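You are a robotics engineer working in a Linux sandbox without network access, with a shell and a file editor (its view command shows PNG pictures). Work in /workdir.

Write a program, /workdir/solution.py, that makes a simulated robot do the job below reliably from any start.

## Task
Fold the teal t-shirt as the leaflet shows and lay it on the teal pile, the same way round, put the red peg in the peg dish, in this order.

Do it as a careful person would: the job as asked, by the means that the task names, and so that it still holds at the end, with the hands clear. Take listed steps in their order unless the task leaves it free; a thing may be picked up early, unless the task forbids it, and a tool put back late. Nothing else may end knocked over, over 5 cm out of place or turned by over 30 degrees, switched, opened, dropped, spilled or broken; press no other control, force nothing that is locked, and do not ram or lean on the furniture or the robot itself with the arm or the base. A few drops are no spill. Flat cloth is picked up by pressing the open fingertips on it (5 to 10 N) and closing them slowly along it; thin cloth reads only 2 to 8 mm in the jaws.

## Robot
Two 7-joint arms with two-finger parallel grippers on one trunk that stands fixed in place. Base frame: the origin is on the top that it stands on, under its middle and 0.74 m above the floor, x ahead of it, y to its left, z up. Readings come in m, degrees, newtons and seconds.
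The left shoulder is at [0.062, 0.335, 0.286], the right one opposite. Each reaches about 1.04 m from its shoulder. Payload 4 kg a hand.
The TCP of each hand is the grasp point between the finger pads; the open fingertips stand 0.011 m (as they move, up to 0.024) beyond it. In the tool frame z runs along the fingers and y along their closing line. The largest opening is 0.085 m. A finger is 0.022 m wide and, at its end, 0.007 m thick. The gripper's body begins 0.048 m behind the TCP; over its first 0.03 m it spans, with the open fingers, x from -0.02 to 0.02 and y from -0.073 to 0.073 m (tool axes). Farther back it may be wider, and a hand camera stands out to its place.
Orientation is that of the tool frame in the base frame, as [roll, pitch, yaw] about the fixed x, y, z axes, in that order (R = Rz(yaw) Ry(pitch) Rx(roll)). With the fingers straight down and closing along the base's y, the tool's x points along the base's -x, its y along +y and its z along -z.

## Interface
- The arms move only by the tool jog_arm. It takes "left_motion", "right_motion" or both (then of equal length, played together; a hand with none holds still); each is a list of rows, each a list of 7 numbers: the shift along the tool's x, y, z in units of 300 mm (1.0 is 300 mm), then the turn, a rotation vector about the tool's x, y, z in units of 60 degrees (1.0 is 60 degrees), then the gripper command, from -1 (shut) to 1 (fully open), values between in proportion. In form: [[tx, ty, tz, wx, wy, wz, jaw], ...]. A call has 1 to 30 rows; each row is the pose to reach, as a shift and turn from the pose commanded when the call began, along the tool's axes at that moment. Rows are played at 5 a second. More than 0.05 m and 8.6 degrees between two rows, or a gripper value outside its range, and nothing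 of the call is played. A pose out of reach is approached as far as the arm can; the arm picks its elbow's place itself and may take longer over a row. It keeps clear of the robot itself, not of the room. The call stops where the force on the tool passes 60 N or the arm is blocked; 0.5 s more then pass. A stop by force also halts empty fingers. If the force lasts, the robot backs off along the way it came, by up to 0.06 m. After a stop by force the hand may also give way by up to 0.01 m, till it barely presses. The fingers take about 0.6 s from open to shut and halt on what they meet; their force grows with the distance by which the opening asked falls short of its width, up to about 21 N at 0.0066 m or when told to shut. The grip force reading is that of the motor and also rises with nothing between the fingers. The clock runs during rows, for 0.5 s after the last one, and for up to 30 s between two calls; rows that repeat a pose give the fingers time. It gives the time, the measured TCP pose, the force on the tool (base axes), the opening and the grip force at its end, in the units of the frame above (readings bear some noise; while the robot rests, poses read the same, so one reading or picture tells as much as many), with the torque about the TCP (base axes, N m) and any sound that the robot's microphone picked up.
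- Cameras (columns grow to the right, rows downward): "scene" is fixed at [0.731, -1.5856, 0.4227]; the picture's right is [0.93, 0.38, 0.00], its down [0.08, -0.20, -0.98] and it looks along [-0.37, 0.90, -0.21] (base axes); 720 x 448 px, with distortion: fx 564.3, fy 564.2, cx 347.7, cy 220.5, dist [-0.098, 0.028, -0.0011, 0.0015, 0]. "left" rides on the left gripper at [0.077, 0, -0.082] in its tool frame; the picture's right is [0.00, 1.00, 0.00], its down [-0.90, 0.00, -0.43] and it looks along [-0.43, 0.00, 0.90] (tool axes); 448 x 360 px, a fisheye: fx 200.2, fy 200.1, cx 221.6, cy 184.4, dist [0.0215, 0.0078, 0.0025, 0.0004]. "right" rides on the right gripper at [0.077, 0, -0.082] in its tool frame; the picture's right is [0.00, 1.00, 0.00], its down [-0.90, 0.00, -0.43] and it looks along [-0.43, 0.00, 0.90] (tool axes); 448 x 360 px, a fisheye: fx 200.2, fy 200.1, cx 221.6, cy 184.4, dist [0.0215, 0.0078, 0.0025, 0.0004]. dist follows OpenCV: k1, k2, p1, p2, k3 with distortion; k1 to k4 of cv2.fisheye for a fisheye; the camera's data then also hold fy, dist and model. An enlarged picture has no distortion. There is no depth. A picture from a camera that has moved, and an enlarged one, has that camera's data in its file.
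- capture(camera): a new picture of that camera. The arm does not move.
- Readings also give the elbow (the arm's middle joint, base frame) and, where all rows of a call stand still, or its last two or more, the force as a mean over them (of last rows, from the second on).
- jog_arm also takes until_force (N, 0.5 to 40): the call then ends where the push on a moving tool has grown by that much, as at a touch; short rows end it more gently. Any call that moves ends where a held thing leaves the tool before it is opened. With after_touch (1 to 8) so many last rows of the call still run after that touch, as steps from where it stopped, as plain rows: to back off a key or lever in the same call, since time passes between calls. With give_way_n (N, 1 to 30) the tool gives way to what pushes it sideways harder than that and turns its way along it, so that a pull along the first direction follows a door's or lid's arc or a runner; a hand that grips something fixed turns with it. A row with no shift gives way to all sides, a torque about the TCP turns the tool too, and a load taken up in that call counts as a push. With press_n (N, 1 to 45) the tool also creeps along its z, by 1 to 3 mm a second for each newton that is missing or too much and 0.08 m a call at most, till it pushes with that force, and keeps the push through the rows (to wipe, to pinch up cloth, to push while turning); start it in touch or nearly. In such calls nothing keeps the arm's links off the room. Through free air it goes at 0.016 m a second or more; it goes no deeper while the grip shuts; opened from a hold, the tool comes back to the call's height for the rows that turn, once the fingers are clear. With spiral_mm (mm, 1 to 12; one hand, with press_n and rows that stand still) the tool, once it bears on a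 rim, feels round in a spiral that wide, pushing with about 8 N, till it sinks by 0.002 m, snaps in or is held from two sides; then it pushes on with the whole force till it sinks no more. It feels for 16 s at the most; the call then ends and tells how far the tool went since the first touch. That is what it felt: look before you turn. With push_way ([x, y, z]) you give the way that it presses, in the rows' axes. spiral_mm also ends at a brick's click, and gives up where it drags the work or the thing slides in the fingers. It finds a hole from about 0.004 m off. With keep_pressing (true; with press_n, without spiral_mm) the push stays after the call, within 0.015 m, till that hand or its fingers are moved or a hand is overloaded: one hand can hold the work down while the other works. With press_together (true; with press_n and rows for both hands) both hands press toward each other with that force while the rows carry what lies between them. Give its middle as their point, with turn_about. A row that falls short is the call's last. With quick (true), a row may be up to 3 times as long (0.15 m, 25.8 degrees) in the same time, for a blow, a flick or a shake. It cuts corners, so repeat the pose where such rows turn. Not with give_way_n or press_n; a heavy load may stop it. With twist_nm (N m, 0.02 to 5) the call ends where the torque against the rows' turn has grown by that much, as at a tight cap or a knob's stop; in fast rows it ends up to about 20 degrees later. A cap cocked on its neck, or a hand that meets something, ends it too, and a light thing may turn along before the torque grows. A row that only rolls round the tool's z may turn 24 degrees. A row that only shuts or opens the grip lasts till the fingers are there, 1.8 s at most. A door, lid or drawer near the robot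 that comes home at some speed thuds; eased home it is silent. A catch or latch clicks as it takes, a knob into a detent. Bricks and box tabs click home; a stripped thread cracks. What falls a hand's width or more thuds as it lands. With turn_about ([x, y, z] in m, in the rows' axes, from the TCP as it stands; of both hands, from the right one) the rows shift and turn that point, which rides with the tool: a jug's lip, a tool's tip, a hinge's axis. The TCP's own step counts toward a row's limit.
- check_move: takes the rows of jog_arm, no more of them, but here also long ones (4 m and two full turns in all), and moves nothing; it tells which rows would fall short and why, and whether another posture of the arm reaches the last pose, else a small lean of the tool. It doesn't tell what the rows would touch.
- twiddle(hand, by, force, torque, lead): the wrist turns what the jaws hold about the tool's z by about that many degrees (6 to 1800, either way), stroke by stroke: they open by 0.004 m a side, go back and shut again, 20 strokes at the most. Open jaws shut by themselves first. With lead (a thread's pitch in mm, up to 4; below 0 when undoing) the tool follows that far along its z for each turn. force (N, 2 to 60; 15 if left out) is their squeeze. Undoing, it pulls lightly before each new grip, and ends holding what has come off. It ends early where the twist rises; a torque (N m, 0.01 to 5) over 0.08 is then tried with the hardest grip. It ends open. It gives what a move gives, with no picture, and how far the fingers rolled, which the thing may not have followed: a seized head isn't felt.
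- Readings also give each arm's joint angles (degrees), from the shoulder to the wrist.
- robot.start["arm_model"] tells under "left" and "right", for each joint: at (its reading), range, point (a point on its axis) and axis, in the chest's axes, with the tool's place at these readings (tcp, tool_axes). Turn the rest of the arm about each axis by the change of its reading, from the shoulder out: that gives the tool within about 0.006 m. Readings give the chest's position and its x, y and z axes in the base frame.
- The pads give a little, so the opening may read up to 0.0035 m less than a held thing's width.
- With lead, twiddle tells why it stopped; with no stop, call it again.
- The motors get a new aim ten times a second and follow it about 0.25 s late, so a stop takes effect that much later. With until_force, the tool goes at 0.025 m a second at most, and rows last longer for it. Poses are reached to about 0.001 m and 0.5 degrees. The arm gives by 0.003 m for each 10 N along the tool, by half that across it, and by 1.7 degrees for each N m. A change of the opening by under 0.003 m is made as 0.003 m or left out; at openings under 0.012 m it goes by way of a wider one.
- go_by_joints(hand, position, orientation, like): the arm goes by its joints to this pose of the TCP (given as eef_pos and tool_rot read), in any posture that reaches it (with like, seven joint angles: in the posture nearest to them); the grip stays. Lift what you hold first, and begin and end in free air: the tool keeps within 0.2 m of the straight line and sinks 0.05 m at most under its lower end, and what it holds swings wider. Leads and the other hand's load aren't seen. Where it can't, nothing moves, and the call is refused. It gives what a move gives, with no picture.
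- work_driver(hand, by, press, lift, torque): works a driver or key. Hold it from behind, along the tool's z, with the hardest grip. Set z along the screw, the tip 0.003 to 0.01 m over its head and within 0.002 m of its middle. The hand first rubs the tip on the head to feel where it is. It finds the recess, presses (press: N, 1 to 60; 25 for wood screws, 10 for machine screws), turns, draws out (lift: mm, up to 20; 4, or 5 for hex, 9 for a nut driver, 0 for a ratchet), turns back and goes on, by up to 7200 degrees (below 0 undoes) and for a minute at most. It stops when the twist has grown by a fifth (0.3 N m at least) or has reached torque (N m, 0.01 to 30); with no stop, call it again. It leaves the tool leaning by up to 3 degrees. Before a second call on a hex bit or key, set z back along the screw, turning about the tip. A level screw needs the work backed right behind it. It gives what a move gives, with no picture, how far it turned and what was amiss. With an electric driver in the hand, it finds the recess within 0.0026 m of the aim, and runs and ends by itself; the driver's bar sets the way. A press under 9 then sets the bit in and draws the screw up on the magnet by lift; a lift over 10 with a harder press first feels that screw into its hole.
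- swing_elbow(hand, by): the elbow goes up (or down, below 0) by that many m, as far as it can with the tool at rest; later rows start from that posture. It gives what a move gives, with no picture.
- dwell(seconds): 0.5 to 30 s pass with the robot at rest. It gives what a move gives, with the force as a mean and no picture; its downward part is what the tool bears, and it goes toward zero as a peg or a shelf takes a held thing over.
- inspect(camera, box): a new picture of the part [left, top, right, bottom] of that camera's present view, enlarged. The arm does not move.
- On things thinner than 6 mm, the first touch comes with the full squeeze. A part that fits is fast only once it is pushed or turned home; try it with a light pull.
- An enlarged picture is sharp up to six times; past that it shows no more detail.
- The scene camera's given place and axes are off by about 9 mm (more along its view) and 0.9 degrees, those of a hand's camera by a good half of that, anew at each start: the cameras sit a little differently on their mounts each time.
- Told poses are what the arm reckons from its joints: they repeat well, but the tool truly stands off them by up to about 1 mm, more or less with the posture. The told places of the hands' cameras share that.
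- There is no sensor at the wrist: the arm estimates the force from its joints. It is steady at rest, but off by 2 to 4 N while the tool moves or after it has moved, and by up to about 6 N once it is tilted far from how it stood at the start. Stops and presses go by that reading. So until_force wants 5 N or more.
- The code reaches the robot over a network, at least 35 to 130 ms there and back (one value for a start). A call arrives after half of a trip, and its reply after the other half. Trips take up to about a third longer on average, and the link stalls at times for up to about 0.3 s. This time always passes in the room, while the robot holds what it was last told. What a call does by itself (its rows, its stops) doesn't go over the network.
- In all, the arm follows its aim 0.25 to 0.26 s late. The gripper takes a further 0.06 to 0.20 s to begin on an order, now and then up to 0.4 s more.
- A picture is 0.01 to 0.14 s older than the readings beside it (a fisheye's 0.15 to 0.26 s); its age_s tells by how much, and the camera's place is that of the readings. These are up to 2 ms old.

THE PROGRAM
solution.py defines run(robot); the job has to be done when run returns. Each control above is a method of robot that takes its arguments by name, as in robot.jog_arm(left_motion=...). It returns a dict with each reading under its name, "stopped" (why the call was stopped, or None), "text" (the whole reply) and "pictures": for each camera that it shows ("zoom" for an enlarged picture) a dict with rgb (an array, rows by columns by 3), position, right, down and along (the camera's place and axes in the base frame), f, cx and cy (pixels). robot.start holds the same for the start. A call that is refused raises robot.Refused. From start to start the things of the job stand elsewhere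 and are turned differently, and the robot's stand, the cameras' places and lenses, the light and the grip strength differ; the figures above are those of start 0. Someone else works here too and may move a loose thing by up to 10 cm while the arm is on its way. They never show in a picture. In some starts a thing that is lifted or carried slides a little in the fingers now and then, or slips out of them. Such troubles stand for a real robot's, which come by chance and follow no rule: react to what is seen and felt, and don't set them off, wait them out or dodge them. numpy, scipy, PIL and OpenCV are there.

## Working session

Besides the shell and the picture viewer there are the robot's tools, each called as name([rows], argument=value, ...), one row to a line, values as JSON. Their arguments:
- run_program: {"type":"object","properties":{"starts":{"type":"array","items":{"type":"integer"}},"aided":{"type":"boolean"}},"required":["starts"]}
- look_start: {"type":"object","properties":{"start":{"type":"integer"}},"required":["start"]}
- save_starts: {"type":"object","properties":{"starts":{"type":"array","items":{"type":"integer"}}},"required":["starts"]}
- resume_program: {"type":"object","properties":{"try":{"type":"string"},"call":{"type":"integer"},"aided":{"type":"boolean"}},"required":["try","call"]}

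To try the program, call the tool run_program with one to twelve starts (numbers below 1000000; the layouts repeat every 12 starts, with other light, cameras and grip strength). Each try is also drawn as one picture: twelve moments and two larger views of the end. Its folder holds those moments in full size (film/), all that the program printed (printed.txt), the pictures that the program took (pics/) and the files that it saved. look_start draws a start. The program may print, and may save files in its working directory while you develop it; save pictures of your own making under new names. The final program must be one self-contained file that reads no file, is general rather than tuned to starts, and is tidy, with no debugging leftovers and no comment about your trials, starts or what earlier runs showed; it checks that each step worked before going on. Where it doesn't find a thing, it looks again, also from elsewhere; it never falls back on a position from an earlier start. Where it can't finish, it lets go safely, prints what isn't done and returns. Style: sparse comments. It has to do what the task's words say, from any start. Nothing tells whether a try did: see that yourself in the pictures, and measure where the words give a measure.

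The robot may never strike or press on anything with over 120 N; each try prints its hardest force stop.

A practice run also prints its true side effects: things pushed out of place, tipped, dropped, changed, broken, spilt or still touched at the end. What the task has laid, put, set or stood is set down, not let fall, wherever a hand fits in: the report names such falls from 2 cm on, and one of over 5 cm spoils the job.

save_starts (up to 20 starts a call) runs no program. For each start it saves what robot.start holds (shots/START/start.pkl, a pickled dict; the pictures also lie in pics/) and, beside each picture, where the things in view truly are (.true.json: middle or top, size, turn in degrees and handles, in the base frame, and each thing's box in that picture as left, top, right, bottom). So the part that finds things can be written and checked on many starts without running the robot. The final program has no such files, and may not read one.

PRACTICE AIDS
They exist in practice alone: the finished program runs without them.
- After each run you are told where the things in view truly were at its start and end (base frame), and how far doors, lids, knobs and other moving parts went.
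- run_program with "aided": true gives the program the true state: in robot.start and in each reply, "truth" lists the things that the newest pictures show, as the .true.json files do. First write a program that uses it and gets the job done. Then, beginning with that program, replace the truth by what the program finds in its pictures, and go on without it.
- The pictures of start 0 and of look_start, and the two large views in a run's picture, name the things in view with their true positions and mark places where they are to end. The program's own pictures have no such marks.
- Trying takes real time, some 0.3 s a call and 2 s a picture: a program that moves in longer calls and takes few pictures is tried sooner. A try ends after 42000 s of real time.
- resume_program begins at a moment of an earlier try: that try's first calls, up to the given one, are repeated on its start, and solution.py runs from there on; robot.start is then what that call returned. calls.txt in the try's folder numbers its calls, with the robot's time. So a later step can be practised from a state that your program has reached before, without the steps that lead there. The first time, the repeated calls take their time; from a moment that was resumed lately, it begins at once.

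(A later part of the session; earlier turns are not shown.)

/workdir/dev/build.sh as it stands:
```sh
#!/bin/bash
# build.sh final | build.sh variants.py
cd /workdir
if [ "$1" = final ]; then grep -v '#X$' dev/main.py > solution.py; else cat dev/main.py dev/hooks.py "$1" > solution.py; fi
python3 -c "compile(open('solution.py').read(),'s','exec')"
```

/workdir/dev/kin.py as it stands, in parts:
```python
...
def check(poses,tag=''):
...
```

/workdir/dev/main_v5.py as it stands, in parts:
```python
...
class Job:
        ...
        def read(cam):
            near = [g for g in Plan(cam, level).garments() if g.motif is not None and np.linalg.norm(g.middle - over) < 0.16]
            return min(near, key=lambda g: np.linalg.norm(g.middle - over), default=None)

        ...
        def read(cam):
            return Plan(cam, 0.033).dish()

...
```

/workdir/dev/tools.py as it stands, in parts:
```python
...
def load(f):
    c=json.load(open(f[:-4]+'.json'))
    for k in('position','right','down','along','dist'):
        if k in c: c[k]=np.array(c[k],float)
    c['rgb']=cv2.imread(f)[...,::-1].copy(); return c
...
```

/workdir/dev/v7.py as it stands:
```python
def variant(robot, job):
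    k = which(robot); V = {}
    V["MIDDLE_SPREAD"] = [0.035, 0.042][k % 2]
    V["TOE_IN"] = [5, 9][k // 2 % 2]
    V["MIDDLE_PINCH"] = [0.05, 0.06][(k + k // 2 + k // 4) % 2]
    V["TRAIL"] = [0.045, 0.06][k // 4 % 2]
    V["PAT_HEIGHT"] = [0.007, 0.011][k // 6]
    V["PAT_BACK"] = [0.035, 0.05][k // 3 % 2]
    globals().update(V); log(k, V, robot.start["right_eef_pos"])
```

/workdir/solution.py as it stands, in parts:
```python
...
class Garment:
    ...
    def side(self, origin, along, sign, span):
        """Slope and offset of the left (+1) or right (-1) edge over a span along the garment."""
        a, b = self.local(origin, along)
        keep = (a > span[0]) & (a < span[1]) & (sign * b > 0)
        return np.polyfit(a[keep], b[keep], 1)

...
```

```bash
cd /workdir/dev; cat > fake.py <<'EOF'
# kinematic stand-in world: exercises the program's code paths only, no cloth physics
import sys,pickle,json,time,numpy as np,cv2
sys.path.insert(0,'/workdir/dev'); import kin
from scipy.spatial.transform import Rotation as Rot
def R2(a): a=np.radians(a); return np.array([[np.cos(a),-np.sin(a)],[np.sin(a),np.cos(a)]])
class Fake:
    class Refused(Exception): pass
    def __init__(s,k,trouble=(),verbose=False):
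        s.start=pickle.load(open(f'/workdir/shots/{k}/start.pkl','rb')); s.trouble=set(trouble); s.v=verbose
        T={t['name']:t for t in sorted(json.load(open(f'/workdir/shots/{k%12}/pics/000_scene.true.json'))['things'],key=lambda t:t['centre'][2])}
        s.st={a:b for a,b in s.start.items() if a!='pictures'}; s.t=0; s.n=0
        sh=T['teal t-shirt']; s.neck=np.array(sh['neck'][:2]); h=np.mean(sh['own_corners'][:2],0)[:2]-s.neck; s.ang=np.degrees(np.arctan2(h[1],h[0]))
        s.side={1:None,-1:None}; s.onpile=False
        p=T['folded teal t-shirt']; s.pile=np.array(p['centre'][:2]); s.pang=p['yaw']-90
        s.peg=np.array(T['red peg']['centre'][:2]); s.pegang=T['red peg']['yaw']; s.dish=np.array(T['peg dish']['centre'][:2])
        s.hold={}; s.cmd={'left':0.085,'right':0.085}; s.first=None
        v,u=np.indices((360,448)); c=s.start['pictures']['right']; x=(u-c['cx'])/c['f']; y=(v-c['cy'])/c['fy']; rd=np.maximum(np.hypot(x,y),1e-9); th=rd.copy()
        for _ in range(8): th=rd/np.polyval([*c['dist'][::-1],1],th*th)
        s.rays=np.stack([x/rd*np.sin(th),y/rd*np.sin(th),np.cos(th)],-1)
    def pose(s,h): return np.array(s.st[h+'_eef_pos']),Rot.from_euler('xyz',s.st[h+'_tool_rot'],degrees=True)
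    def once(s,t):
        if t in s.trouble: s.trouble.remove(t); print('   trouble:',t); return True
    def jog_arm(s,left_motion=None,right_motion=None,**kw):
        M={h:m for h,m in(('left',left_motion),('right',right_motion)) if m}; json.dumps(M); s.n+=1
        P0={h:s.pose(h) for h in('left','right')}; n=len(next(iter(M.values()))); assert 1<=n<=30 and all(len(m)==n for m in M.values()); cur=dict(P0); s.st=dict(s.st); s.st['stopped']=None
        for i in range(n):
            for h,m in M.items():
                r=np.array(m[i]); p,R=P0[h]; q=(p+R.apply(r[:3]*0.3),R*Rot.from_rotvec(r[3:6]*60,degrees=True))
                if np.linalg.norm(q[0]-cur[h][0])>0.05 or np.degrees((cur[h][1].inv()*q[1]).magnitude())>8.6 or abs(r[6])>1: raise s.Refused('row too long')
                cur[h]=q; w=(r[6]+1)/2*0.085; tip=q[0]+q[1].apply([0,0,0.024])
                s.st[h+'_eef_pos']=list(q[0]); s.st[h+'_tool_rot']=list(q[1].as_euler('xyz',degrees=True))
                if w<1e-6 and s.cmd[h]>1e-6:
                    if 'press_n' in kw:
                        if not(h=='left' and s.once('miss')): s.hold[h]='cloth'; s.first=tip
                    elif np.linalg.norm(tip[:2]-s.peg)<0.02 and tip[2]<0.02: s.hold[h]='peg'; s.rel=(q[1].inv().apply([*s.peg,0.008]-q[0]),q[1].inv().apply([*R2(s.pegang)[:,0],0]))
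                if s.hold.get(h)=='peg':
                    if q[0][2]>0.1 and s.once('slide'): s.rel=(s.rel[0]+s.rel[1]*0.015,s.rel[1])
                    pp=q[0]+q[1].apply(s.rel[0]); s.peg=pp[:2]; s.pegz=pp[2]; d=q[1].apply(s.rel[1]); s.pegang=np.degrees(np.arctan2(d[1],d[0]))
                    if 'until_force' in kw and pp[2]<0.013: s.st['stopped']='touch'
                    if q[0][2]>0.12 and s.once('droppeg'): del s.hold[h]; s.st['stopped']='left the tool'
                if s.hold.get(h)=='cloth' and h=='right' and q[0][2]>0.1 and s.once('slip'): del s.hold[h]; s.st['stopped']='left the tool'; s.spoilt=True
                if w>0.01 and h in s.hold:
                    if s.hold.pop(h)=='cloth' and h=='left':
                        if s.__dict__.pop('spoilt',0): pass
                        elif tip[1]>0: s.onpile=True
                        elif abs(s.first[1]-tip[1])>0.004:
                            g=1 if s.side[1] is None else -1; s.side[g]=0.087; s.ang=0; s.neck=np.array([tip[0]-0.053,tip[1]-g*0.06])
                s.cmd[h]=w; s.st[h+'_width']=max(w,{'cloth':0.005,'peg':0.0167,None:0}[s.hold.get(h)])
                if h=='right' and not s.hold and np.linalg.norm(tip[:2]-s.peg)<0.05 and tip[2]<0.15 and s.once('movepeg'): s.peg=s.peg+[0.05,-0.06]; s.pegang+=30
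                if h=='right' and tip[2]<0.2 and tip[0]>0.5 and s.t>20 and s.once('moveshirt'): s.neck=s.neck+[0.0,-0.04]
                if s.hold.get(h)=='peg' and s.once('movedish'): s.dish=s.dish+[0.06,0.07]
            if s.v and (i==n-1 or i%6==5): kin.check(cur,f'  {s.n} {i:2d}')
            if s.st['stopped']: break
        s.t+=n*0.2+0.6; s.st['time_s']=s.t; s.st['text']=''; return s.st
    def capture(s,camera):
        c=dict(s.start['pictures']['right']); p,R=s.pose('right')
        c['position']=p+R.apply([0.077,0,-0.082]); c['right'],c['down'],c['along']=R.apply([[0,1,0],[-0.9029,0,-0.43],[-0.43,0,0.9029]])
        D=s.rays@np.array([c['right'],c['down'],c['along']]); D[...,2]=np.minimum(D[...,2],-1e-3); im=np.zeros((360,448,3),np.uint8)+np.uint8([160,135,100])
        def loc(z,o,a): return np.moveaxis((c['position'][:2]+D[...,:2]*((z-c['position'][2])/D[...,2:])-o)@R2(a),-1,0)
        TEAL,SUN=(70,160,160),(240,210,90)
        if not s.onpile:
            a,b=loc(0.003,s.neck,s.ang); m=np.zeros(a.shape,bool)
            for g,w in s.side.items(): m|=(a>0)&(a<0.434)&(g*b>=0)&(g*b<(w or np.where(a<0.13,0.252,0.1665)))
            im[m]=TEAL; im[np.hypot(a-0.144,b)<0.025]=SUN
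        a,b=loc(0.057 if s.onpile else 0.033,s.pile,s.pang); im[(a>-0.1)&(a<0.109)&(abs(b)<0.089)]=TEAL; im[np.hypot(a-0.043,b)<0.025]=SUN
        a,b=loc(0.033,s.dish,0); im[np.hypot(a,b)<0.06]=(190,80,40)
        a,b=loc(s.pegz-0.005 if 'peg' in s.hold.values() else 0.012,s.peg,s.pegang); im[(abs(a)<0.04)&(abs(b)<0.01)]=(230,60,60)
        c['rgb']=im; return {'pictures':{'right':c}}
    def go_by_joints(s,hand,position,orientation,like=None):
        s.st=dict(s.st); s.st[hand+'_eef_pos']=position; s.st[hand+'_tool_rot']=orientation; s.t+=8; return s.st
    def inspect(s,**k): return {}
if __name__=='__main__':
    import warnings; warnings.simplefilter('ignore')
    G={}; exec(compile(open('/workdir/solution.py').read(),'solution.py','exec'),G)
    for arg in sys.argv[1:]:
        k,*tr=arg.split(','); f=Fake(int(k),[t for t in tr if t!='v'],'v' in tr); t=time.process_time(); G['run'](f)
        print(arg,'sim %.0f calls %d cpu %.1f'%(f.t,f.n,time.process_time()-t),'on pile',f.onpile,'peg-dish',(f.peg-f.dish).round(3),'held',f.hold,'unused',f.trouble)
EOF
python3 fake.py 0 7 4,miss 2,slip 5,movepeg 1,movedish 3,droppeg 6,slide 8,moveshirt; grep -E "slide|spill" log.txt | head -40
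```

```text
0 sim 118 calls 51 cpu 2.3 on pile True peg-dish [-0.001  0.   ] held {} unused set()
7 sim 123 calls 51 cpu 2.2 on pile True peg-dish [ 0. -0.] held {} unused set()
   trouble: miss
4,miss sim 127 calls 53 cpu 2.2 on pile True peg-dish [-0.001  0.   ] held {} unused set()
   trouble: slip
2,slip sim 139 calls 60 cpu 2.7 on pile True peg-dish [-0.  0.] held {} unused set()
   trouble: movepeg
5,movepeg sim 130 calls 57 cpu 2.7 on pile True peg-dish [-0.001 -0.001] held {} unused set()
   trouble: movedish
1,movedish sim 120 calls 51 cpu 2.3 on pile True peg-dish [-0.001 -0.   ] held {} unused set()
   trouble: droppeg
3,droppeg sim 133 calls 61 cpu 2.5 on pile True peg-dish [-0.001  0.   ] held {} unused set()
   trouble: slide
6,slide sim 120 calls 51 cpu 2.2 on pile True peg-dish [0.001 0.   ] held {} unused set()
   trouble: moveshirt
8,moveshirt sim 130 calls 54 cpu 2.6 on pile True peg-dish [ 0. -0.] held {} unused set()
spill [0, 0, 0, 0]
spill [100, 0, 0, 0]
spill [466, 0, 0, 0]
dish [0.0711 0.1791 0.    ] slide 0.0008440060843828076
spill [0, 0, 0, 0]
spill [189, 0, 0, 0]
spill [219, 0, 0, 0]
dish [0.2199 0.1748 0.    ] slide -9.41565941490613e-05
spill [0, 0, 0, 0]
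spill [162, 0, 0, 0]
spill [356, 0, 0, 0]
dish [0.0677 0.19   0.    ] slide 0.0010354511650657802
spill [0, 0, 0, 0]
spill [281, 0, 0, 0]
spill [199, 0, 0, 0]
spill [256, 0, 0, 0]
dish [0.163  0.1554 0.    ] slide -1.9068741634716002e-05
spill [0, 0, 0, 0]
spill [127, 0, 0, 0]
spill [414, 0, 0, 0]
dish [0.1028 0.1466 0.    ] slide 0.0007663063009208659
spill [0, 0, 0, 0]
spill [209, 0, 0, 0]
spill [341, 0, 0, 0]
dish [0.2405 0.2679 0.    ] slide 0.0005199118644616668
spill [0, 0, 0, 0]
spill [85, 0, 0, 0]
spill [405, 0, 0, 0]
dish [0.0978 0.1514 0.    ] slide 0.0008579016778402782
spill [0, 0, 0, 0]
spill [145, 0, 0, 0]
spill [365, 0, 0, 0]
dish [0.1991 0.2341 0.    ] slide 0.013937979330255437
spill [14324, 12048, 9818, 7647]
spill [0, 0, 0, 0]
spill [137, 0, 0, 0]
spill [191, 0, 0, 0]
dish [0.0551 0.1639 0.    ] slide -0.00014153456290764976
```

save_starts(starts=[12,13,14,15,16,17,18,19,20,21,22,23])

```text
shots/12: start.pkl, pics/000_scene.true.json, pics/000_right.true.json, pics/000_left.true.json
shots/13: start.pkl, pics/000_scene.true.json, pics/000_right.true.json, pics/000_left.true.json
shots/14: start.pkl, pics/000_scene.true.json, pics/000_right.true.json, pics/000_left.true.json
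shots/15: start.pkl, pics/000_scene.true.json, pics/000_right.true.json, pics/000_left.true.json
shots/16: start.pkl, pics/000_scene.true.json, pics/000_right.true.json, pics/000_left.true.json
shots/17: start.pkl, pics/000_scene.true.json, pics/000_right.true.json, pics/000_left.true.json
shots/18: start.pkl, pics/000_scene.true.json, pics/000_right.true.json, pics/000_left.true.json
shots/19: start.pkl, pics/000_scene.true.json, pics/000_right.true.json, pics/000_left.true.json
shots/20: start.pkl, pics/000_scene.true.json, pics/000_right.true.json, pics/000_left.true.json
shots/21: start.pkl, pics/000_scene.true.json, pics/000_right.true.json, pics/000_left.true.json
shots/22: start.pkl, pics/000_scene.true.json, pics/000_right.true.json, pics/000_left.true.json
shots/23: start.pkl, pics/000_scene.true.json, pics/000_right.true.json, pics/000_left.true.json
```

```bash
cd /workdir/dev; python3 - <<'EOF'
import pickle,json
for k in range(12):
    for j in (k,k+12):
        s=pickle.load(open(f'/workdir/shots/{j}/start.pkl','rb')); T={t['name']:t for t in sorted(json.load(open(f'/workdir/shots/{j}/pics/000_scene.true.json'))['things'],key=lambda t:t['centre'][2])}
        print(j,s['left_eef_pos'],s['right_eef_pos'],s['right_tool_rot'],s['chest position'],[T[n]['centre'][:2] for n in('teal t-shirt','red peg','peg dish','folded teal t-shirt') if n in T])
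EOF
python3 fake.py 2,v | grep -E '!' | cut -c1-220
```

```text
0 [0.5434, 0.0207, 0.3388] [0.5525, -0.4526, 0.2427] [180.0, 0.0, -180.0] [-0.0, -0.0002, 0.2858] [[0.366, -0.292], [0.178, 0.017], [0.071, 0.179], [0.396, 0.166]]
12 [0.3763, -0.0091, 0.2581] [0.425, -0.3395, 0.2909] [180.0, 0.1, 179.9] [-0.0, 0.0001, 0.2857] [[0.366, -0.292], [0.178, 0.017], [0.071, 0.179], [0.396, 0.166]]
1 [0.5421, 0.0261, 0.3282] [0.5148, -0.4035, 0.3054] [-180.0, 0.0, 180.0] [-0.0, -0.0, 0.2859] [[0.36, -0.309], [0.248, 0.06], [0.181, 0.198], [0.459, 0.154]]
13 [0.5374, 0.0813, 0.3159] [0.4609, -0.2894, 0.2714] [-179.9, 0.1, 179.8] [0.0001, 0.0, 0.2857] [[0.36, -0.309], [0.248, 0.06], [0.181, 0.198], [0.459, 0.154]]
2 [0.3751, 0.0257, 0.2639] [0.5148, -0.4431, 0.2366] [-180.0, 0.0, 179.8] [-0.0, 0.0002, 0.2858] [[0.35, -0.302], [0.135, -0.026], [0.163, 0.155], [0.42, 0.159]]
14 [0.3764, 0.0123, 0.2606] [0.3885, -0.4827, 0.3136] [-180.0, 0.0, 180.0] [-0.0001, 0.0, 0.2858] [[0.35, -0.302], [0.135, -0.026], [0.163, 0.155], [0.42, 0.159]]
3 [0.5433, -0.011, 0.3324] [0.4609, -0.48, 0.3303] [-180.0, 0.0, 180.0] [-0.0, -0.0, 0.2858] [[0.358, -0.275], [0.165, 0.018], [0.098, 0.151], [0.429, 0.189]]
15 [0.3757, -0.025, 0.2351] [0.3861, -0.4487, 0.3353] [-180.0, 0.0, 180.0] [-0.0, 0.0, 0.2859] [[0.358, -0.275], [0.165, 0.018], [0.098, 0.151], [0.429, 0.189]]
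4 [0.5391, -0.069, 0.3179] [0.464, -0.5935, 0.2944] [-180.0, 0.0, -180.0] [0.0, -0.0001, 0.2859] [[0.345, -0.292], [0.086, -0.051], [0.068, 0.19], [0.387, 0.129]]
16 [0.5408, -0.0521, 0.2927] [0.4701, -0.5832, 0.2818] [-180.0, 0.0, 179.9] [0.0001, 0.0002, 0.2859] [[0.345, -0.292], [0.086, -0.051], [0.068, 0.19], [0.387, 0.129]]
5 [0.457, 0.0556, 0.2515] [0.4527, -0.4945, 0.2398] [-180.0, 0.0, 180.0] [-0.0, 0.0001, 0.2858] [[0.352, -0.29], [0.313, 0.0], [0.103, 0.147], [0.413, 0.186]]
17 [0.5388, 0.0674, 0.2922] [0.4319, -0.3908, 0.3165] [180.0, 0.1, -179.9] [0.0001, 0.0001, 0.2858] [[0.352, -0.29], [0.313, 0.0], [0.103, 0.147], [0.413, 0.186]]
6 [0.3693, 0.0725, 0.3382] [0.4871, -0.3086, 0.2827] [180.0, 0.1, 180.0] [0.0, -0.0, 0.2857] [[0.35, -0.308], [0.225, 0.048], [0.199, 0.234], [0.445, 0.158]]
18 [0.5371, 0.0865, 0.341] [0.4382, -0.3209, 0.2694] [180.0, 0.0, 180.0] [0.0, -0.0001, 0.2858] [[0.35, -0.308], [0.225, 0.048], [0.2, 0.234], [0.445, 0.158]]
7 [0.4584, 0.0337, 0.2581] [0.438, -0.3941, 0.2876] [-180.0, 0.1, 179.9] [0.0002, 0.0001, 0.2858] [[0.345, -0.269], [0.047, 0.095], [0.22, 0.175], [0.446, 0.162]]
19 [0.4585, 0.0337, 0.2582] [0.4769, -0.3877, 0.2627] [-180.0, 0.0, -180.0] [-0.0, -0.0001, 0.2858] [[0.345, -0.269], [0.047, 0.095], [0.22, 0.175], [0.446, 0.162]]
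8 [0.5413, -0.0503, 0.3256] [0.4603, -0.4141, 0.269] [180.0, 0.0, 180.0] [-0.0001, 0.0001, 0.2858] [[0.344, -0.289], [0.152, 0.009], [0.055, 0.164], [0.421, 0.088]]
20 [0.5427, -0.0341, 0.3074] [0.4366, -0.4601, 0.2612] [180.0, 0.1, 180.0] [-0.0001, -0.0, 0.2857] [[0.344, -0.289], [0.152, 0.009], [0.055, 0.164], [0.421, 0.088]]
9 [0.5422, -0.0285, 0.3324] [0.4677, -0.4002, 0.2535] [180.0, 0.0, 180.0] [-0.0, 0.0001, 0.2858] [[0.344, -0.261], [0.307, -0.002], [0.086, 0.128], [0.44, 0.178]]
21 [0.3763, 0.0029, 0.2477] [0.4065, -0.3603, 0.3322] [180.0, 0.0, 179.9] [-0.0001, -0.0, 0.2858] [[0.344, -0.261], [0.307, -0.002], [0.086, 0.128], [0.44, 0.178]]
10 [0.5431, -0.0176, 0.3035] [0.4885, -0.474, 0.2624] [180.0, 0.0, 180.0] [0.0, 0.0, 0.2857] [[0.35, -0.287], [0.097, -0.041], [0.17, 0.187], [0.423, 0.194]]
22 [0.5434, -0.0055, 0.3369] [0.4637, -0.413, 0.3266] [-180.0, 0.1, -180.0] [0.0, 0.0001, 0.2858] [[0.35, -0.287], [0.097, -0.041], [0.17, 0.187], [0.423, 0.194]]
11 [0.5432, -0.0199, 0.3065] [0.4245, -0.4613, 0.2763] [-180.0, 0.0, -179.9] [-0.0002, 0.0, 0.2859] [[0.363, -0.275], [0.109, -0.014], [0.166, 0.169], [0.433, 0.152]]
23 [0.5426, -0.013, 0.3176] [0.4496, -0.4089, 0.2875] [180.0, 0.0, -180.0] [0.0001, 0.0001, 0.2858] [[0.363, -0.275], [0.109, -0.014], [0.166, 0.169], [0.433, 0.152]]
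  8  4 | l p[ 0.201 -0.222  0.022] d=0.576 q6=49 own=0.46 low=0.067 | r p[ 0.53  -0.216  0.022] d=0.485 q6=36 own=0.39 low=0.067 | gap 0.012 fore-upper !!
  9  5 | l p[ 0.202 -0.237  0.024] d=0.591 q6=52 own=0.48 low=0.069 | r p[ 0.531 -0.231  0.024] d=0.482 q6=36 own=0.39 low=0.069 | gap 0.003 fore-upper !!
  9 11 | l p[ 0.202 -0.247  0.024] d=0.601 q6=53 own=0.49 low=0.069 | r p[ 0.531 -0.241  0.024] d=0.480 q6=36 own=0.39 low=0.069 | gap -0.003 fore-upper !!
  10  5 | l p[ 0.205 -0.288  0.17 ] d=0.613 q6=58 own=0.51 low=0.207 | r p[ 0.537 -0.287  0.17 ] d=0.522 q6=60 own=0.39 low=0.207 | gap -0.019 fore-upper !!
  10  6 | l p[ 0.205 -0.295  0.184] d=0.614 q6=58 own=0.52 low=0.219 | r p[ 0.538 -0.295  0.184] d=0.527 q6=63 own=0.39 low=0.219 | gap -0.018 fore-upper !!
  16  4 | l p[ 0.212 -0.267  0.022] d=0.622 q6=56 own=0.51 low=0.067 | r p[ 0.532 -0.267  0.022] d=0.477 q6=35 own=0.38 low=0.067 | gap -0.006 fore-upper !!
  17  5 | l p[ 0.212 -0.252  0.024] d=0.608 q6=54 own=0.49 low=0.069 | r p[ 0.532 -0.252  0.024] d=0.480 q6=36 own=0.38 low=0.069 | gap -0.000 fore-upper !!
  17 11 | l p[ 0.212 -0.242  0.024] d=0.598 q6=53 own=0.48 low=0.069 | r p[ 0.532 -0.242  0.024] d=0.481 q6=36 own=0.39 low=0.069 | gap 0.005 fore-upper !!
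  20  5 | l p[ 0.21  -0.309  0.074] d=0.668 q6=70 own=0.55 low=0.119 | r p[ 0.534 -0.316  0.073] d=0.484 q6=45 own=0.38 low=0.104 | gap -0.034 fore-upper !!
  20  7 | l p[ 0.21  -0.294  0.134] d=0.665 q6=74 own=0.53 low=0.179 | r p[ 0.534 -0.296  0.134] d=0.498 q6=51 own=0.38 low=0.176 | gap -0.046 wrist-upper !!
```

```bash
cd /workdir/dev; python3 - <<'EOF'
import pickle,re
S={k%12:tuple(pickle.load(open(f'/workdir/shots/{k}/start.pkl','rb'))['right_eef_pos'][:2]) for k in range(12,24)}
h=open('hooks.py').read(); h=re.sub(r'STARTS=.*','STARTS='+repr(S),h); open('hooks.py','w').write(h)
EOF
./build.sh dev/v7.py; python3 fake.py 12 13 14 15 16 17 18 19 20 21 22 23 >/dev/null; grep MIDDLE log.txt
```

```text
0 {'MIDDLE_SPREAD': 0.035, 'TOE_IN': 5, 'MIDDLE_PINCH': 0.05, 'TRAIL': 0.045, 'PAT_HEIGHT': 0.007, 'PAT_BACK': 0.035} [0.425, -0.3395, 0.2909]
1 {'MIDDLE_SPREAD': 0.042, 'TOE_IN': 5, 'MIDDLE_PINCH': 0.06, 'TRAIL': 0.045, 'PAT_HEIGHT': 0.007, 'PAT_BACK': 0.035} [0.4609, -0.2894, 0.2714]
2 {'MIDDLE_SPREAD': 0.035, 'TOE_IN': 9, 'MIDDLE_PINCH': 0.06, 'TRAIL': 0.045, 'PAT_HEIGHT': 0.007, 'PAT_BACK': 0.035} [0.3885, -0.4827, 0.3136]
3 {'MIDDLE_SPREAD': 0.042, 'TOE_IN': 9, 'MIDDLE_PINCH': 0.05, 'TRAIL': 0.045, 'PAT_HEIGHT': 0.007, 'PAT_BACK': 0.05} [0.3861, -0.4487, 0.3353]
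4 {'MIDDLE_SPREAD': 0.035, 'TOE_IN': 5, 'MIDDLE_PINCH': 0.06, 'TRAIL': 0.06, 'PAT_HEIGHT': 0.007, 'PAT_BACK': 0.05} [0.4701, -0.5832, 0.2818]
5 {'MIDDLE_SPREAD': 0.042, 'TOE_IN': 5, 'MIDDLE_PINCH': 0.05, 'TRAIL': 0.06, 'PAT_HEIGHT': 0.007, 'PAT_BACK': 0.05} [0.4319, -0.3908, 0.3165]
6 {'MIDDLE_SPREAD': 0.035, 'TOE_IN': 9, 'MIDDLE_PINCH': 0.05, 'TRAIL': 0.06, 'PAT_HEIGHT': 0.011, 'PAT_BACK': 0.035} [0.4382, -0.3209, 0.2694]
7 {'MIDDLE_SPREAD': 0.042, 'TOE_IN': 9, 'MIDDLE_PINCH': 0.06, 'TRAIL': 0.06, 'PAT_HEIGHT': 0.011, 'PAT_BACK': 0.035} [0.4769, -0.3877, 0.2627]
8 {'MIDDLE_SPREAD': 0.035, 'TOE_IN': 5, 'MIDDLE_PINCH': 0.05, 'TRAIL': 0.045, 'PAT_HEIGHT': 0.011, 'PAT_BACK': 0.035} [0.4366, -0.4601, 0.2612]
9 {'MIDDLE_SPREAD': 0.042, 'TOE_IN': 5, 'MIDDLE_PINCH': 0.06, 'TRAIL': 0.045, 'PAT_HEIGHT': 0.011, 'PAT_BACK': 0.05} [0.4065, -0.3603, 0.3322]
10 {'MIDDLE_SPREAD': 0.035, 'TOE_IN': 9, 'MIDDLE_PINCH': 0.06, 'TRAIL': 0.045, 'PAT_HEIGHT': 0.011, 'PAT_BACK': 0.05} [0.4637, -0.413, 0.3266]
11 {'MIDDLE_SPREAD': 0.042, 'TOE_IN': 9, 'MIDDLE_PINCH': 0.05, 'TRAIL': 0.045, 'PAT_HEIGHT': 0.011, 'PAT_BACK': 0.05} [0.4496, -0.4089, 0.2875]
```

run_program(starts=[12,13,14,15,16,17,18,19,20,21,22,23], aided=true)

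```text
start 12: the program ran to its end; ended at 139 s after 78 calls; force stops 0; side effects: none; picture: runs/013_start12/film.png
truly, at the start (base frame, m): teal t-shirt middle [0.366, -0.292, 0.002], its own corners (two of the hem, then the upper outer ends) [[0.581, -0.48, 0.002], [0.612, -0.149, -0.001], [0.275, -0.031, 0.003], [0.228, -0.533, 0.003]], the middle of its top edge [0.164, -0.273, 0.002], 100% lying open; red peg middle [0.178, 0.017, 0.008], turned 166.0 degrees; peg dish middle [0.071, 0.179, 0.018], turned 102.0 degrees; folded teal t-shirt middle [0.396, 0.166, 0.031], turned 101.0 degrees; folded teal t-shirt middle [0.385, 0.153, 0.01], turned 99.0 degrees
truly, at the end (base frame, m): teal t-shirt middle [0.407, 0.165, 0.056], its own corners (two of the hem, then the upper outer ends) [[0.31, 0.096, 0.048], [0.306, 0.173, 0.053], [0.366, 0.151, 0.047], [0.358, 0.2, 0.066]], the middle of its top edge [0.3, 0.146, 0.044], 27% lying open; red peg middle [0.07, 0.177, 0.013], turned -179.0 degrees; peg dish middle [0.071, 0.179, 0.018], turned 102.0 degrees; folded teal t-shirt middle [0.396, 0.166, 0.031], turned 101.0 degrees; folded teal t-shirt middle [0.385, 0.153, 0.01], turned 99.0 degrees

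start 13: the program ran to its end; ended at 138 s after 78 calls; force stops 0; side effects: none; picture: runs/013_start13/film.png
truly, at the start (base frame, m): teal t-shirt middle [0.36, -0.309, 0.002], its own corners (two of the hem, then the upper outer ends) [[0.593, -0.473, 0.002], [0.59, -0.14, 0.002], [0.243, -0.058, 0.003], [0.248, -0.563, 0.003]], the middle of its top edge [0.157, -0.311, 0.002], 100% lying open; red peg middle [0.248, 0.06, 0.008], turned 9.0 degrees; peg dish middle [0.181, 0.198, 0.018], turned -110.0 degrees; folded teal t-shirt middle [0.459, 0.154, 0.031], turned 90.0 degrees; folded teal t-shirt middle [0.449, 0.151, 0.01], turned 87.0 degrees
truly, at the end (base frame, m): teal t-shirt middle [0.471, 0.152, 0.056], its own corners (two of the hem, then the upper outer ends) [[0.364, 0.116, 0.047], [0.395, 0.168, 0.06], [0.422, 0.157, 0.052], [0.434, 0.202, 0.066]], the middle of its top edge [0.361, 0.153, 0.045], 27% lying open; red peg middle [0.18, 0.199, 0.013], turned 0.0 degrees; peg dish middle [0.181, 0.198, 0.018], turned -110.0 degrees; folded teal t-shirt middle [0.459, 0.154, 0.031], turned 90.0 degrees; folded teal t-shirt middle [0.449, 0.151, 0.01], turned 87.0 degrees

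start 14: the program ran to its end; ended at 136 s after 78 calls; force stops 0; side effects: none; picture: runs/013_start14/film.png
truly, at the start (base frame, m): teal t-shirt middle [0.35, -0.302, 0.002], its own corners (two of the hem, then the upper outer ends) [[0.584, -0.465, 0.002], [0.578, -0.132, 0.002], [0.231, -0.052, 0.003], [0.24, -0.556, 0.003]], the middle of its top edge [0.147, -0.306, 0.002], 100% lying open; red peg middle [0.135, -0.026, 0.008], turned -19.0 degrees; peg dish middle [0.163, 0.155, 0.018], turned 121.0 degrees; folded teal t-shirt middle [0.42, 0.159, 0.031], turned 116.0 degrees; folded teal t-shirt middle [0.413, 0.154, 0.01], turned 113.0 degrees; washing basket middle [0.39, -0.71, 0.03], turned 90.0 degrees; leaflet middle [0.035, -0.644, 0.133], turned 90.0 degrees
truly, at the end (base frame, m): teal t-shirt middle [0.431, 0.166, 0.055], its own corners (two of the hem, then the upper outer ends) [[0.349, 0.102, 0.046], [0.333, 0.135, 0.053], [0.389, 0.155, 0.049], [0.382, 0.197, 0.059]], the middle of its top edge [0.335, 0.119, 0.047], 27% lying open; red peg middle [0.164, 0.154, 0.013], turned -1.0 degrees; peg dish middle [0.163, 0.155, 0.018], turned 121.0 degrees; folded teal t-shirt middle [0.42, 0.16, 0.031], turned 116.0 degrees; folded teal t-shirt middle [0.413, 0.154, 0.01], turned 113.0 degrees

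start 15: the program ran to its end; ended at 130 s after 78 calls; force stops 0; side effects: none; picture: runs/013_start15/film.png
truly, at the start (base frame, m): teal t-shirt middle [0.358, -0.275, 0.002], its own corners (two of the hem, then the upper outer ends) [[0.583, -0.45, 0.002], [0.595, -0.117, 0.002], [0.253, -0.019, 0.002], [0.234, -0.523, 0.003]], the middle of its top edge [0.155, -0.267, 0.002], 100% lying open; red peg middle [0.165, 0.018, 0.008], turned 167.0 degrees; peg dish middle [0.098, 0.151, 0.018], turned 89.0 degrees; folded teal t-shirt middle [0.429, 0.189, 0.031], turned 95.0 degrees; folded teal t-shirt middle [0.417, 0.182, 0.01], turned 92.0 degrees; washing basket middle [0.39, -0.71, 0.03], turned 90.0 degrees
truly, at the end (base frame, m): teal t-shirt middle [0.439, 0.187, 0.055], its own corners (two of the hem, then the upper outer ends) [[0.345, 0.149, 0.046], [0.359, 0.202, 0.061], [0.402, 0.168, 0.049], [0.403, 0.23, 0.058]], the middle of its top edge [0.332, 0.182, 0.043], 27% lying open; red peg middle [0.094, 0.152, 0.013], turned -179.0 degrees; peg dish middle [0.098, 0.151, 0.018], turned 89.0 degrees; folded teal t-shirt middle [0.429, 0.189, 0.031], turned 95.0 degrees; folded teal t-shirt middle [0.417, 0.182, 0.01], turned 92.0 degrees

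start 16: the program ran to its end; ended at 133 s after 78 calls; force stops 0; side effects: none; picture: runs/013_start16/film.png
truly, at the start (base frame, m): teal t-shirt middle [0.345, -0.292, 0.002], its own corners (two of the hem, then the upper outer ends) [[0.574, -0.461, 0.002], [0.578, -0.128, 0.002], [0.233, -0.038, 0.003], [0.227, -0.543, 0.003]], the middle of its top edge [0.142, -0.289, 0.002], 100% lying open; red peg middle [0.086, -0.051, 0.008], turned -90.0 degrees; peg dish middle [0.068, 0.19, 0.018], turned 79.0 degrees; washing basket middle [0.39, -0.71, 0.03], turned 90.0 degrees; folded teal t-shirt middle [0.387, 0.129, 0.031], turned 68.0 degrees; folded teal t-shirt middle [0.378, 0.125, 0.01], turned 66.0 degrees
truly, at the end (base frame, m): teal t-shirt middle [0.394, 0.127, 0.054], its own corners (two of the hem, then the upper outer ends) [[0.277, 0.131, 0.051], [0.303, 0.185, 0.05], [0.348, 0.15, 0.048], [0.379, 0.168, 0.055]], the middle of its top edge [0.295, 0.172, 0.051], 26% lying open; red peg middle [0.061, 0.194, 0.013], turned -16.0 degrees; peg dish middle [0.068, 0.19, 0.018], turned 79.0 degrees; folded teal t-shirt middle [0.387, 0.129, 0.031], turned 68.0 degrees; folded teal t-shirt middle [0.378, 0.125, 0.01], turned 66.0 degrees

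start 17: the program ran to its end; ended at 137 s after 78 calls; force stops 0; side effects: none; picture: runs/013_start17/film.png
truly, at the start (base frame, m): teal t-shirt middle [0.352, -0.29, 0.002], its own corners (two of the hem, then the upper outer ends) [[0.571, -0.472, 0.002], [0.594, -0.139, 0.002], [0.255, -0.03, 0.003], [0.22, -0.534, 0.003]], the middle of its top edge [0.149, -0.276, 0.002], 100% lying open; red peg middle [0.313, 0.0, 0.008], turned -156.0 degrees; peg dish middle [0.103, 0.147, 0.018], turned 175.0 degrees; folded teal t-shirt middle [0.413, 0.186, 0.031], turned 90.0 degrees; folded teal t-shirt middle [0.403, 0.183, 0.01], turned 88.0 degrees; washing basket middle [0.39, -0.71, 0.03], turned 90.0 degrees
truly, at the end (base frame, m): teal t-shirt middle [0.421, 0.184, 0.054], its own corners (two of the hem, then the upper outer ends) [[0.314, 0.13, 0.046], [0.315, 0.211, 0.05], [0.378, 0.172, 0.046], [0.366, 0.222, 0.055]], the middle of its top edge [0.312, 0.187, 0.049], 28% lying open; red peg middle [0.101, 0.149, 0.013], turned -179.0 degrees; peg dish middle [0.103, 0.147, 0.018], turned 175.0 degrees; folded teal t-shirt middle [0.413, 0.186, 0.031], turned 90.0 degrees; folded teal t-shirt middle [0.403, 0.183, 0.01], turned 88.0 degrees

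start 18: the program ran to its end; ended at 137 s after 78 calls; force stops 0; side effects: none; picture: runs/013_start18/film.png
truly, at the start (base frame, m): teal t-shirt middle [0.35, -0.308, 0.002], its own corners (two of the hem, then the upper outer ends) [[0.585, -0.47, 0.002], [0.578, -0.137, 0.002], [0.23, -0.058, 0.003], [0.24, -0.563, 0.003]], the middle of its top edge [0.147, -0.312, 0.002], 100% lying open; red peg middle [0.225, 0.048, 0.008], turned 59.0 degrees; peg dish middle [0.2, 0.234, 0.018], turned -22.0 degrees; folded teal t-shirt middle [0.445, 0.158, 0.031], turned 93.0 degrees; folded teal t-shirt middle [0.433, 0.152, 0.01], turned 91.0 degrees
truly, at the end (base frame, m): teal t-shirt middle [0.454, 0.156, 0.054], its own corners (two of the hem, then the upper outer ends) [[0.35, 0.11, 0.049], [0.353, 0.165, 0.055], [0.416, 0.134, 0.052], [0.408, 0.195, 0.056]], the middle of its top edge [0.343, 0.15, 0.05], 27% lying open; red peg middle [0.2, 0.235, 0.013], turned 0.0 degrees; peg dish middle [0.2, 0.234, 0.018], turned -22.0 degrees; folded teal t-shirt middle [0.445, 0.158, 0.031], turned 94.0 degrees; folded teal t-shirt middle [0.433, 0.152, 0.01], turned 91.0 degrees

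start 19: the program ran to its end; ended at 134 s after 78 calls; force stops 0; side effects: none; picture: runs/013_start19/film.png
truly, at the start (base frame, m): teal t-shirt middle [0.345, -0.269, 0.002], its own corners (two of the hem, then the upper outer ends) [[0.574, -0.439, 0.002], [0.579, -0.106, 0.002], [0.234, -0.015, 0.003], [0.226, -0.519, 0.003]], the middle of its top edge [0.142, -0.266, 0.002], 100% lying open; red peg middle [0.047, 0.095, 0.008], turned 101.0 degrees; peg dish middle [0.22, 0.175, 0.018], turned 90.0 degrees; folded teal t-shirt middle [0.446, 0.162, 0.031], turned 98.0 degrees; folded teal t-shirt middle [0.435, 0.153, 0.01], turned 95.0 degrees; washing basket middle [0.39, -0.71, 0.03], turned 90.0 degrees
truly, at the end (base frame, m): teal t-shirt middle [0.456, 0.165, 0.054], its own corners (two of the hem, then the upper outer ends) [[0.362, 0.1, 0.05], [0.349, 0.176, 0.049], [0.42, 0.187, 0.06], [0.429, 0.181, 0.063]], the middle of its top edge [0.349, 0.152, 0.048], 28% lying open; red peg middle [0.22, 0.171, 0.013], turned 1.0 degrees; peg dish middle [0.22, 0.175, 0.018], turned 90.0 degrees; folded teal t-shirt middle [0.446, 0.162, 0.031], turned 98.0 degrees; folded teal t-shirt middle [0.435, 0.153, 0.01], turned 95.0 degrees

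start 20: the program ran to its end; ended at 139 s after 78 calls; force stops 0; side effects: none; picture: runs/013_start20/film.png
truly, at the start (base frame, m): teal t-shirt middle [0.344, -0.289, 0.002], its own corners (two of the hem, then the upper outer ends) [[0.576, -0.455, 0.002], [0.575, -0.122, 0.002], [0.229, -0.037, 0.003], [0.229, -0.542, 0.003]], the middle of its top edge [0.141, -0.289, 0.002], 100% lying open; red peg middle [0.152, 0.009, 0.008], turned -81.0 degrees; peg dish middle [0.055, 0.164, 0.018], turned 47.0 degrees; folded teal t-shirt middle [0.421, 0.088, 0.031], turned 76.0 degrees; folded teal t-shirt middle [0.412, 0.088, 0.01], turned 73.0 degrees; washing basket middle [0.39, -0.71, 0.03], turned 90.0 degrees
truly, at the end (base frame, m): teal t-shirt middle [0.431, 0.088, 0.056], its own corners (two of the hem, then the upper outer ends) [[0.328, 0.084, 0.046], [0.336, 0.146, 0.047], [0.397, 0.089, 0.05], [0.401, 0.142, 0.065]], the middle of its top edge [0.327, 0.117, 0.043], 27% lying open; red peg middle [0.051, 0.165, 0.013], turned -1.0 degrees; peg dish middle [0.055, 0.164, 0.018], turned 47.0 degrees; folded teal t-shirt middle [0.421, 0.088, 0.031], turned 76.0 degrees; folded teal t-shirt middle [0.412, 0.088, 0.01], turned 73.0 degrees

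start 21: the program ran to its end; ended at 138 s after 78 calls; force stops 0; side effects: none; picture: runs/013_start21/film.png
truly, at the start (base frame, m): teal t-shirt middle [0.344, -0.261, 0.002], its own corners (two of the hem, then the upper outer ends) [[0.571, -0.433, 0.002], [0.579, -0.1, 0.002], [0.235, -0.006, 0.003], [0.223, -0.51, 0.003]], the middle of its top edge [0.141, -0.256, 0.002], 100% lying open; red peg middle [0.307, -0.002, 0.008], turned 155.0 degrees; peg dish middle [0.086, 0.128, 0.018], turned -4.0 degrees; folded teal t-shirt middle [0.44, 0.178, 0.031], turned 84.0 degrees; folded teal t-shirt middle [0.43, 0.181, 0.01], turned 81.0 degrees
truly, at the end (base frame, m): teal t-shirt middle [0.448, 0.178, 0.055], its own corners (two of the hem, then the upper outer ends) [[0.335, 0.148, 0.046], [0.338, 0.233, 0.052], [0.399, 0.171, 0.047], [0.416, 0.225, 0.059]], the middle of its top edge [0.341, 0.196, 0.051], 27% lying open; red peg middle [0.084, 0.129, 0.013], turned -179.0 degrees; peg dish middle [0.086, 0.128, 0.018], turned -4.0 degrees; folded teal t-shirt middle [0.44, 0.178, 0.031], turned 84.0 degrees; folded teal t-shirt middle [0.43, 0.181, 0.01], turned 81.0 degrees

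start 22: the program ran to its end; ended at 134 s after 78 calls; force stops 0; side effects: none; picture: runs/013_start22/film.png
truly, at the start (base frame, m): teal t-shirt middle [0.35, -0.287, 0.002], its own corners (two of the hem, then the upper outer ends) [[0.58, -0.456, 0.002], [0.583, -0.123, 0.002], [0.237, -0.034, 0.003], [0.233, -0.538, 0.003]], the middle of its top edge [0.147, -0.285, 0.002], 100% lying open; red peg middle [0.097, -0.041, 0.008], turned 148.0 degrees; peg dish middle [0.17, 0.187, 0.018], turned -64.0 degrees; folded teal t-shirt middle [0.423, 0.194, 0.031], turned 77.0 degrees; folded teal t-shirt middle [0.414, 0.195, 0.01], turned 74.0 degrees; washing basket middle [0.39, -0.71, 0.03], turned 90.0 degrees
truly, at the end (base frame, m): teal t-shirt middle [0.432, 0.191, 0.056], its own corners (two of the hem, then the upper outer ends) [[0.327, 0.191, 0.046], [0.331, 0.247, 0.05], [0.384, 0.195, 0.058], [0.415, 0.248, 0.058]], the middle of its top edge [0.326, 0.203, 0.047], 26% lying open; red peg middle [0.17, 0.187, 0.013], turned -165.0 degrees; peg dish middle [0.17, 0.187, 0.018], turned -64.0 degrees; folded teal t-shirt middle [0.423, 0.194, 0.031], turned 77.0 degrees; folded teal t-shirt middle [0.414, 0.195, 0.01], turned 74.0 degrees

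start 23: the program ran to its end; ended at 130 s after 78 calls; force stops 0; side effects: none; picture: runs/013_start23/film.png
truly, at the start (base frame, m): teal t-shirt middle [0.363, -0.275, 0.002], its own corners (two of the hem, then the upper outer ends) [[0.588, -0.45, 0.002], [0.6, -0.117, 0.002], [0.258, -0.019, 0.003], [0.239, -0.523, 0.003]], the middle of its top edge [0.16, -0.267, 0.002], 100% lying open; red peg middle [0.109, -0.014, 0.008], turned 178.0 degrees; peg dish middle [0.166, 0.169, 0.018], turned 99.0 degrees; folded teal t-shirt middle [0.433, 0.152, 0.031], turned 107.0 degrees; folded teal t-shirt middle [0.423, 0.14, 0.01], turned 104.0 degrees; washing basket middle [0.39, -0.71, 0.03], turned 90.0 degrees
truly, at the end (base frame, m): teal t-shirt middle [0.444, 0.152, 0.057], its own corners (two of the hem, then the upper outer ends) [[0.36, 0.091, 0.048], [0.341, 0.17, 0.048], [0.406, 0.116, 0.055], [0.386, 0.185, 0.067]], the middle of its top edge [0.342, 0.115, 0.043], 28% lying open; red peg middle [0.167, 0.17, 0.013], turned 151.0 degrees; peg dish middle [0.166, 0.169, 0.018], turned 99.0 degrees; folded teal t-shirt middle [0.433, 0.152, 0.031], turned 107.0 degrees; folded teal t-shirt middle [0.423, 0.14, 0.01], turned 104.0 degrees
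```

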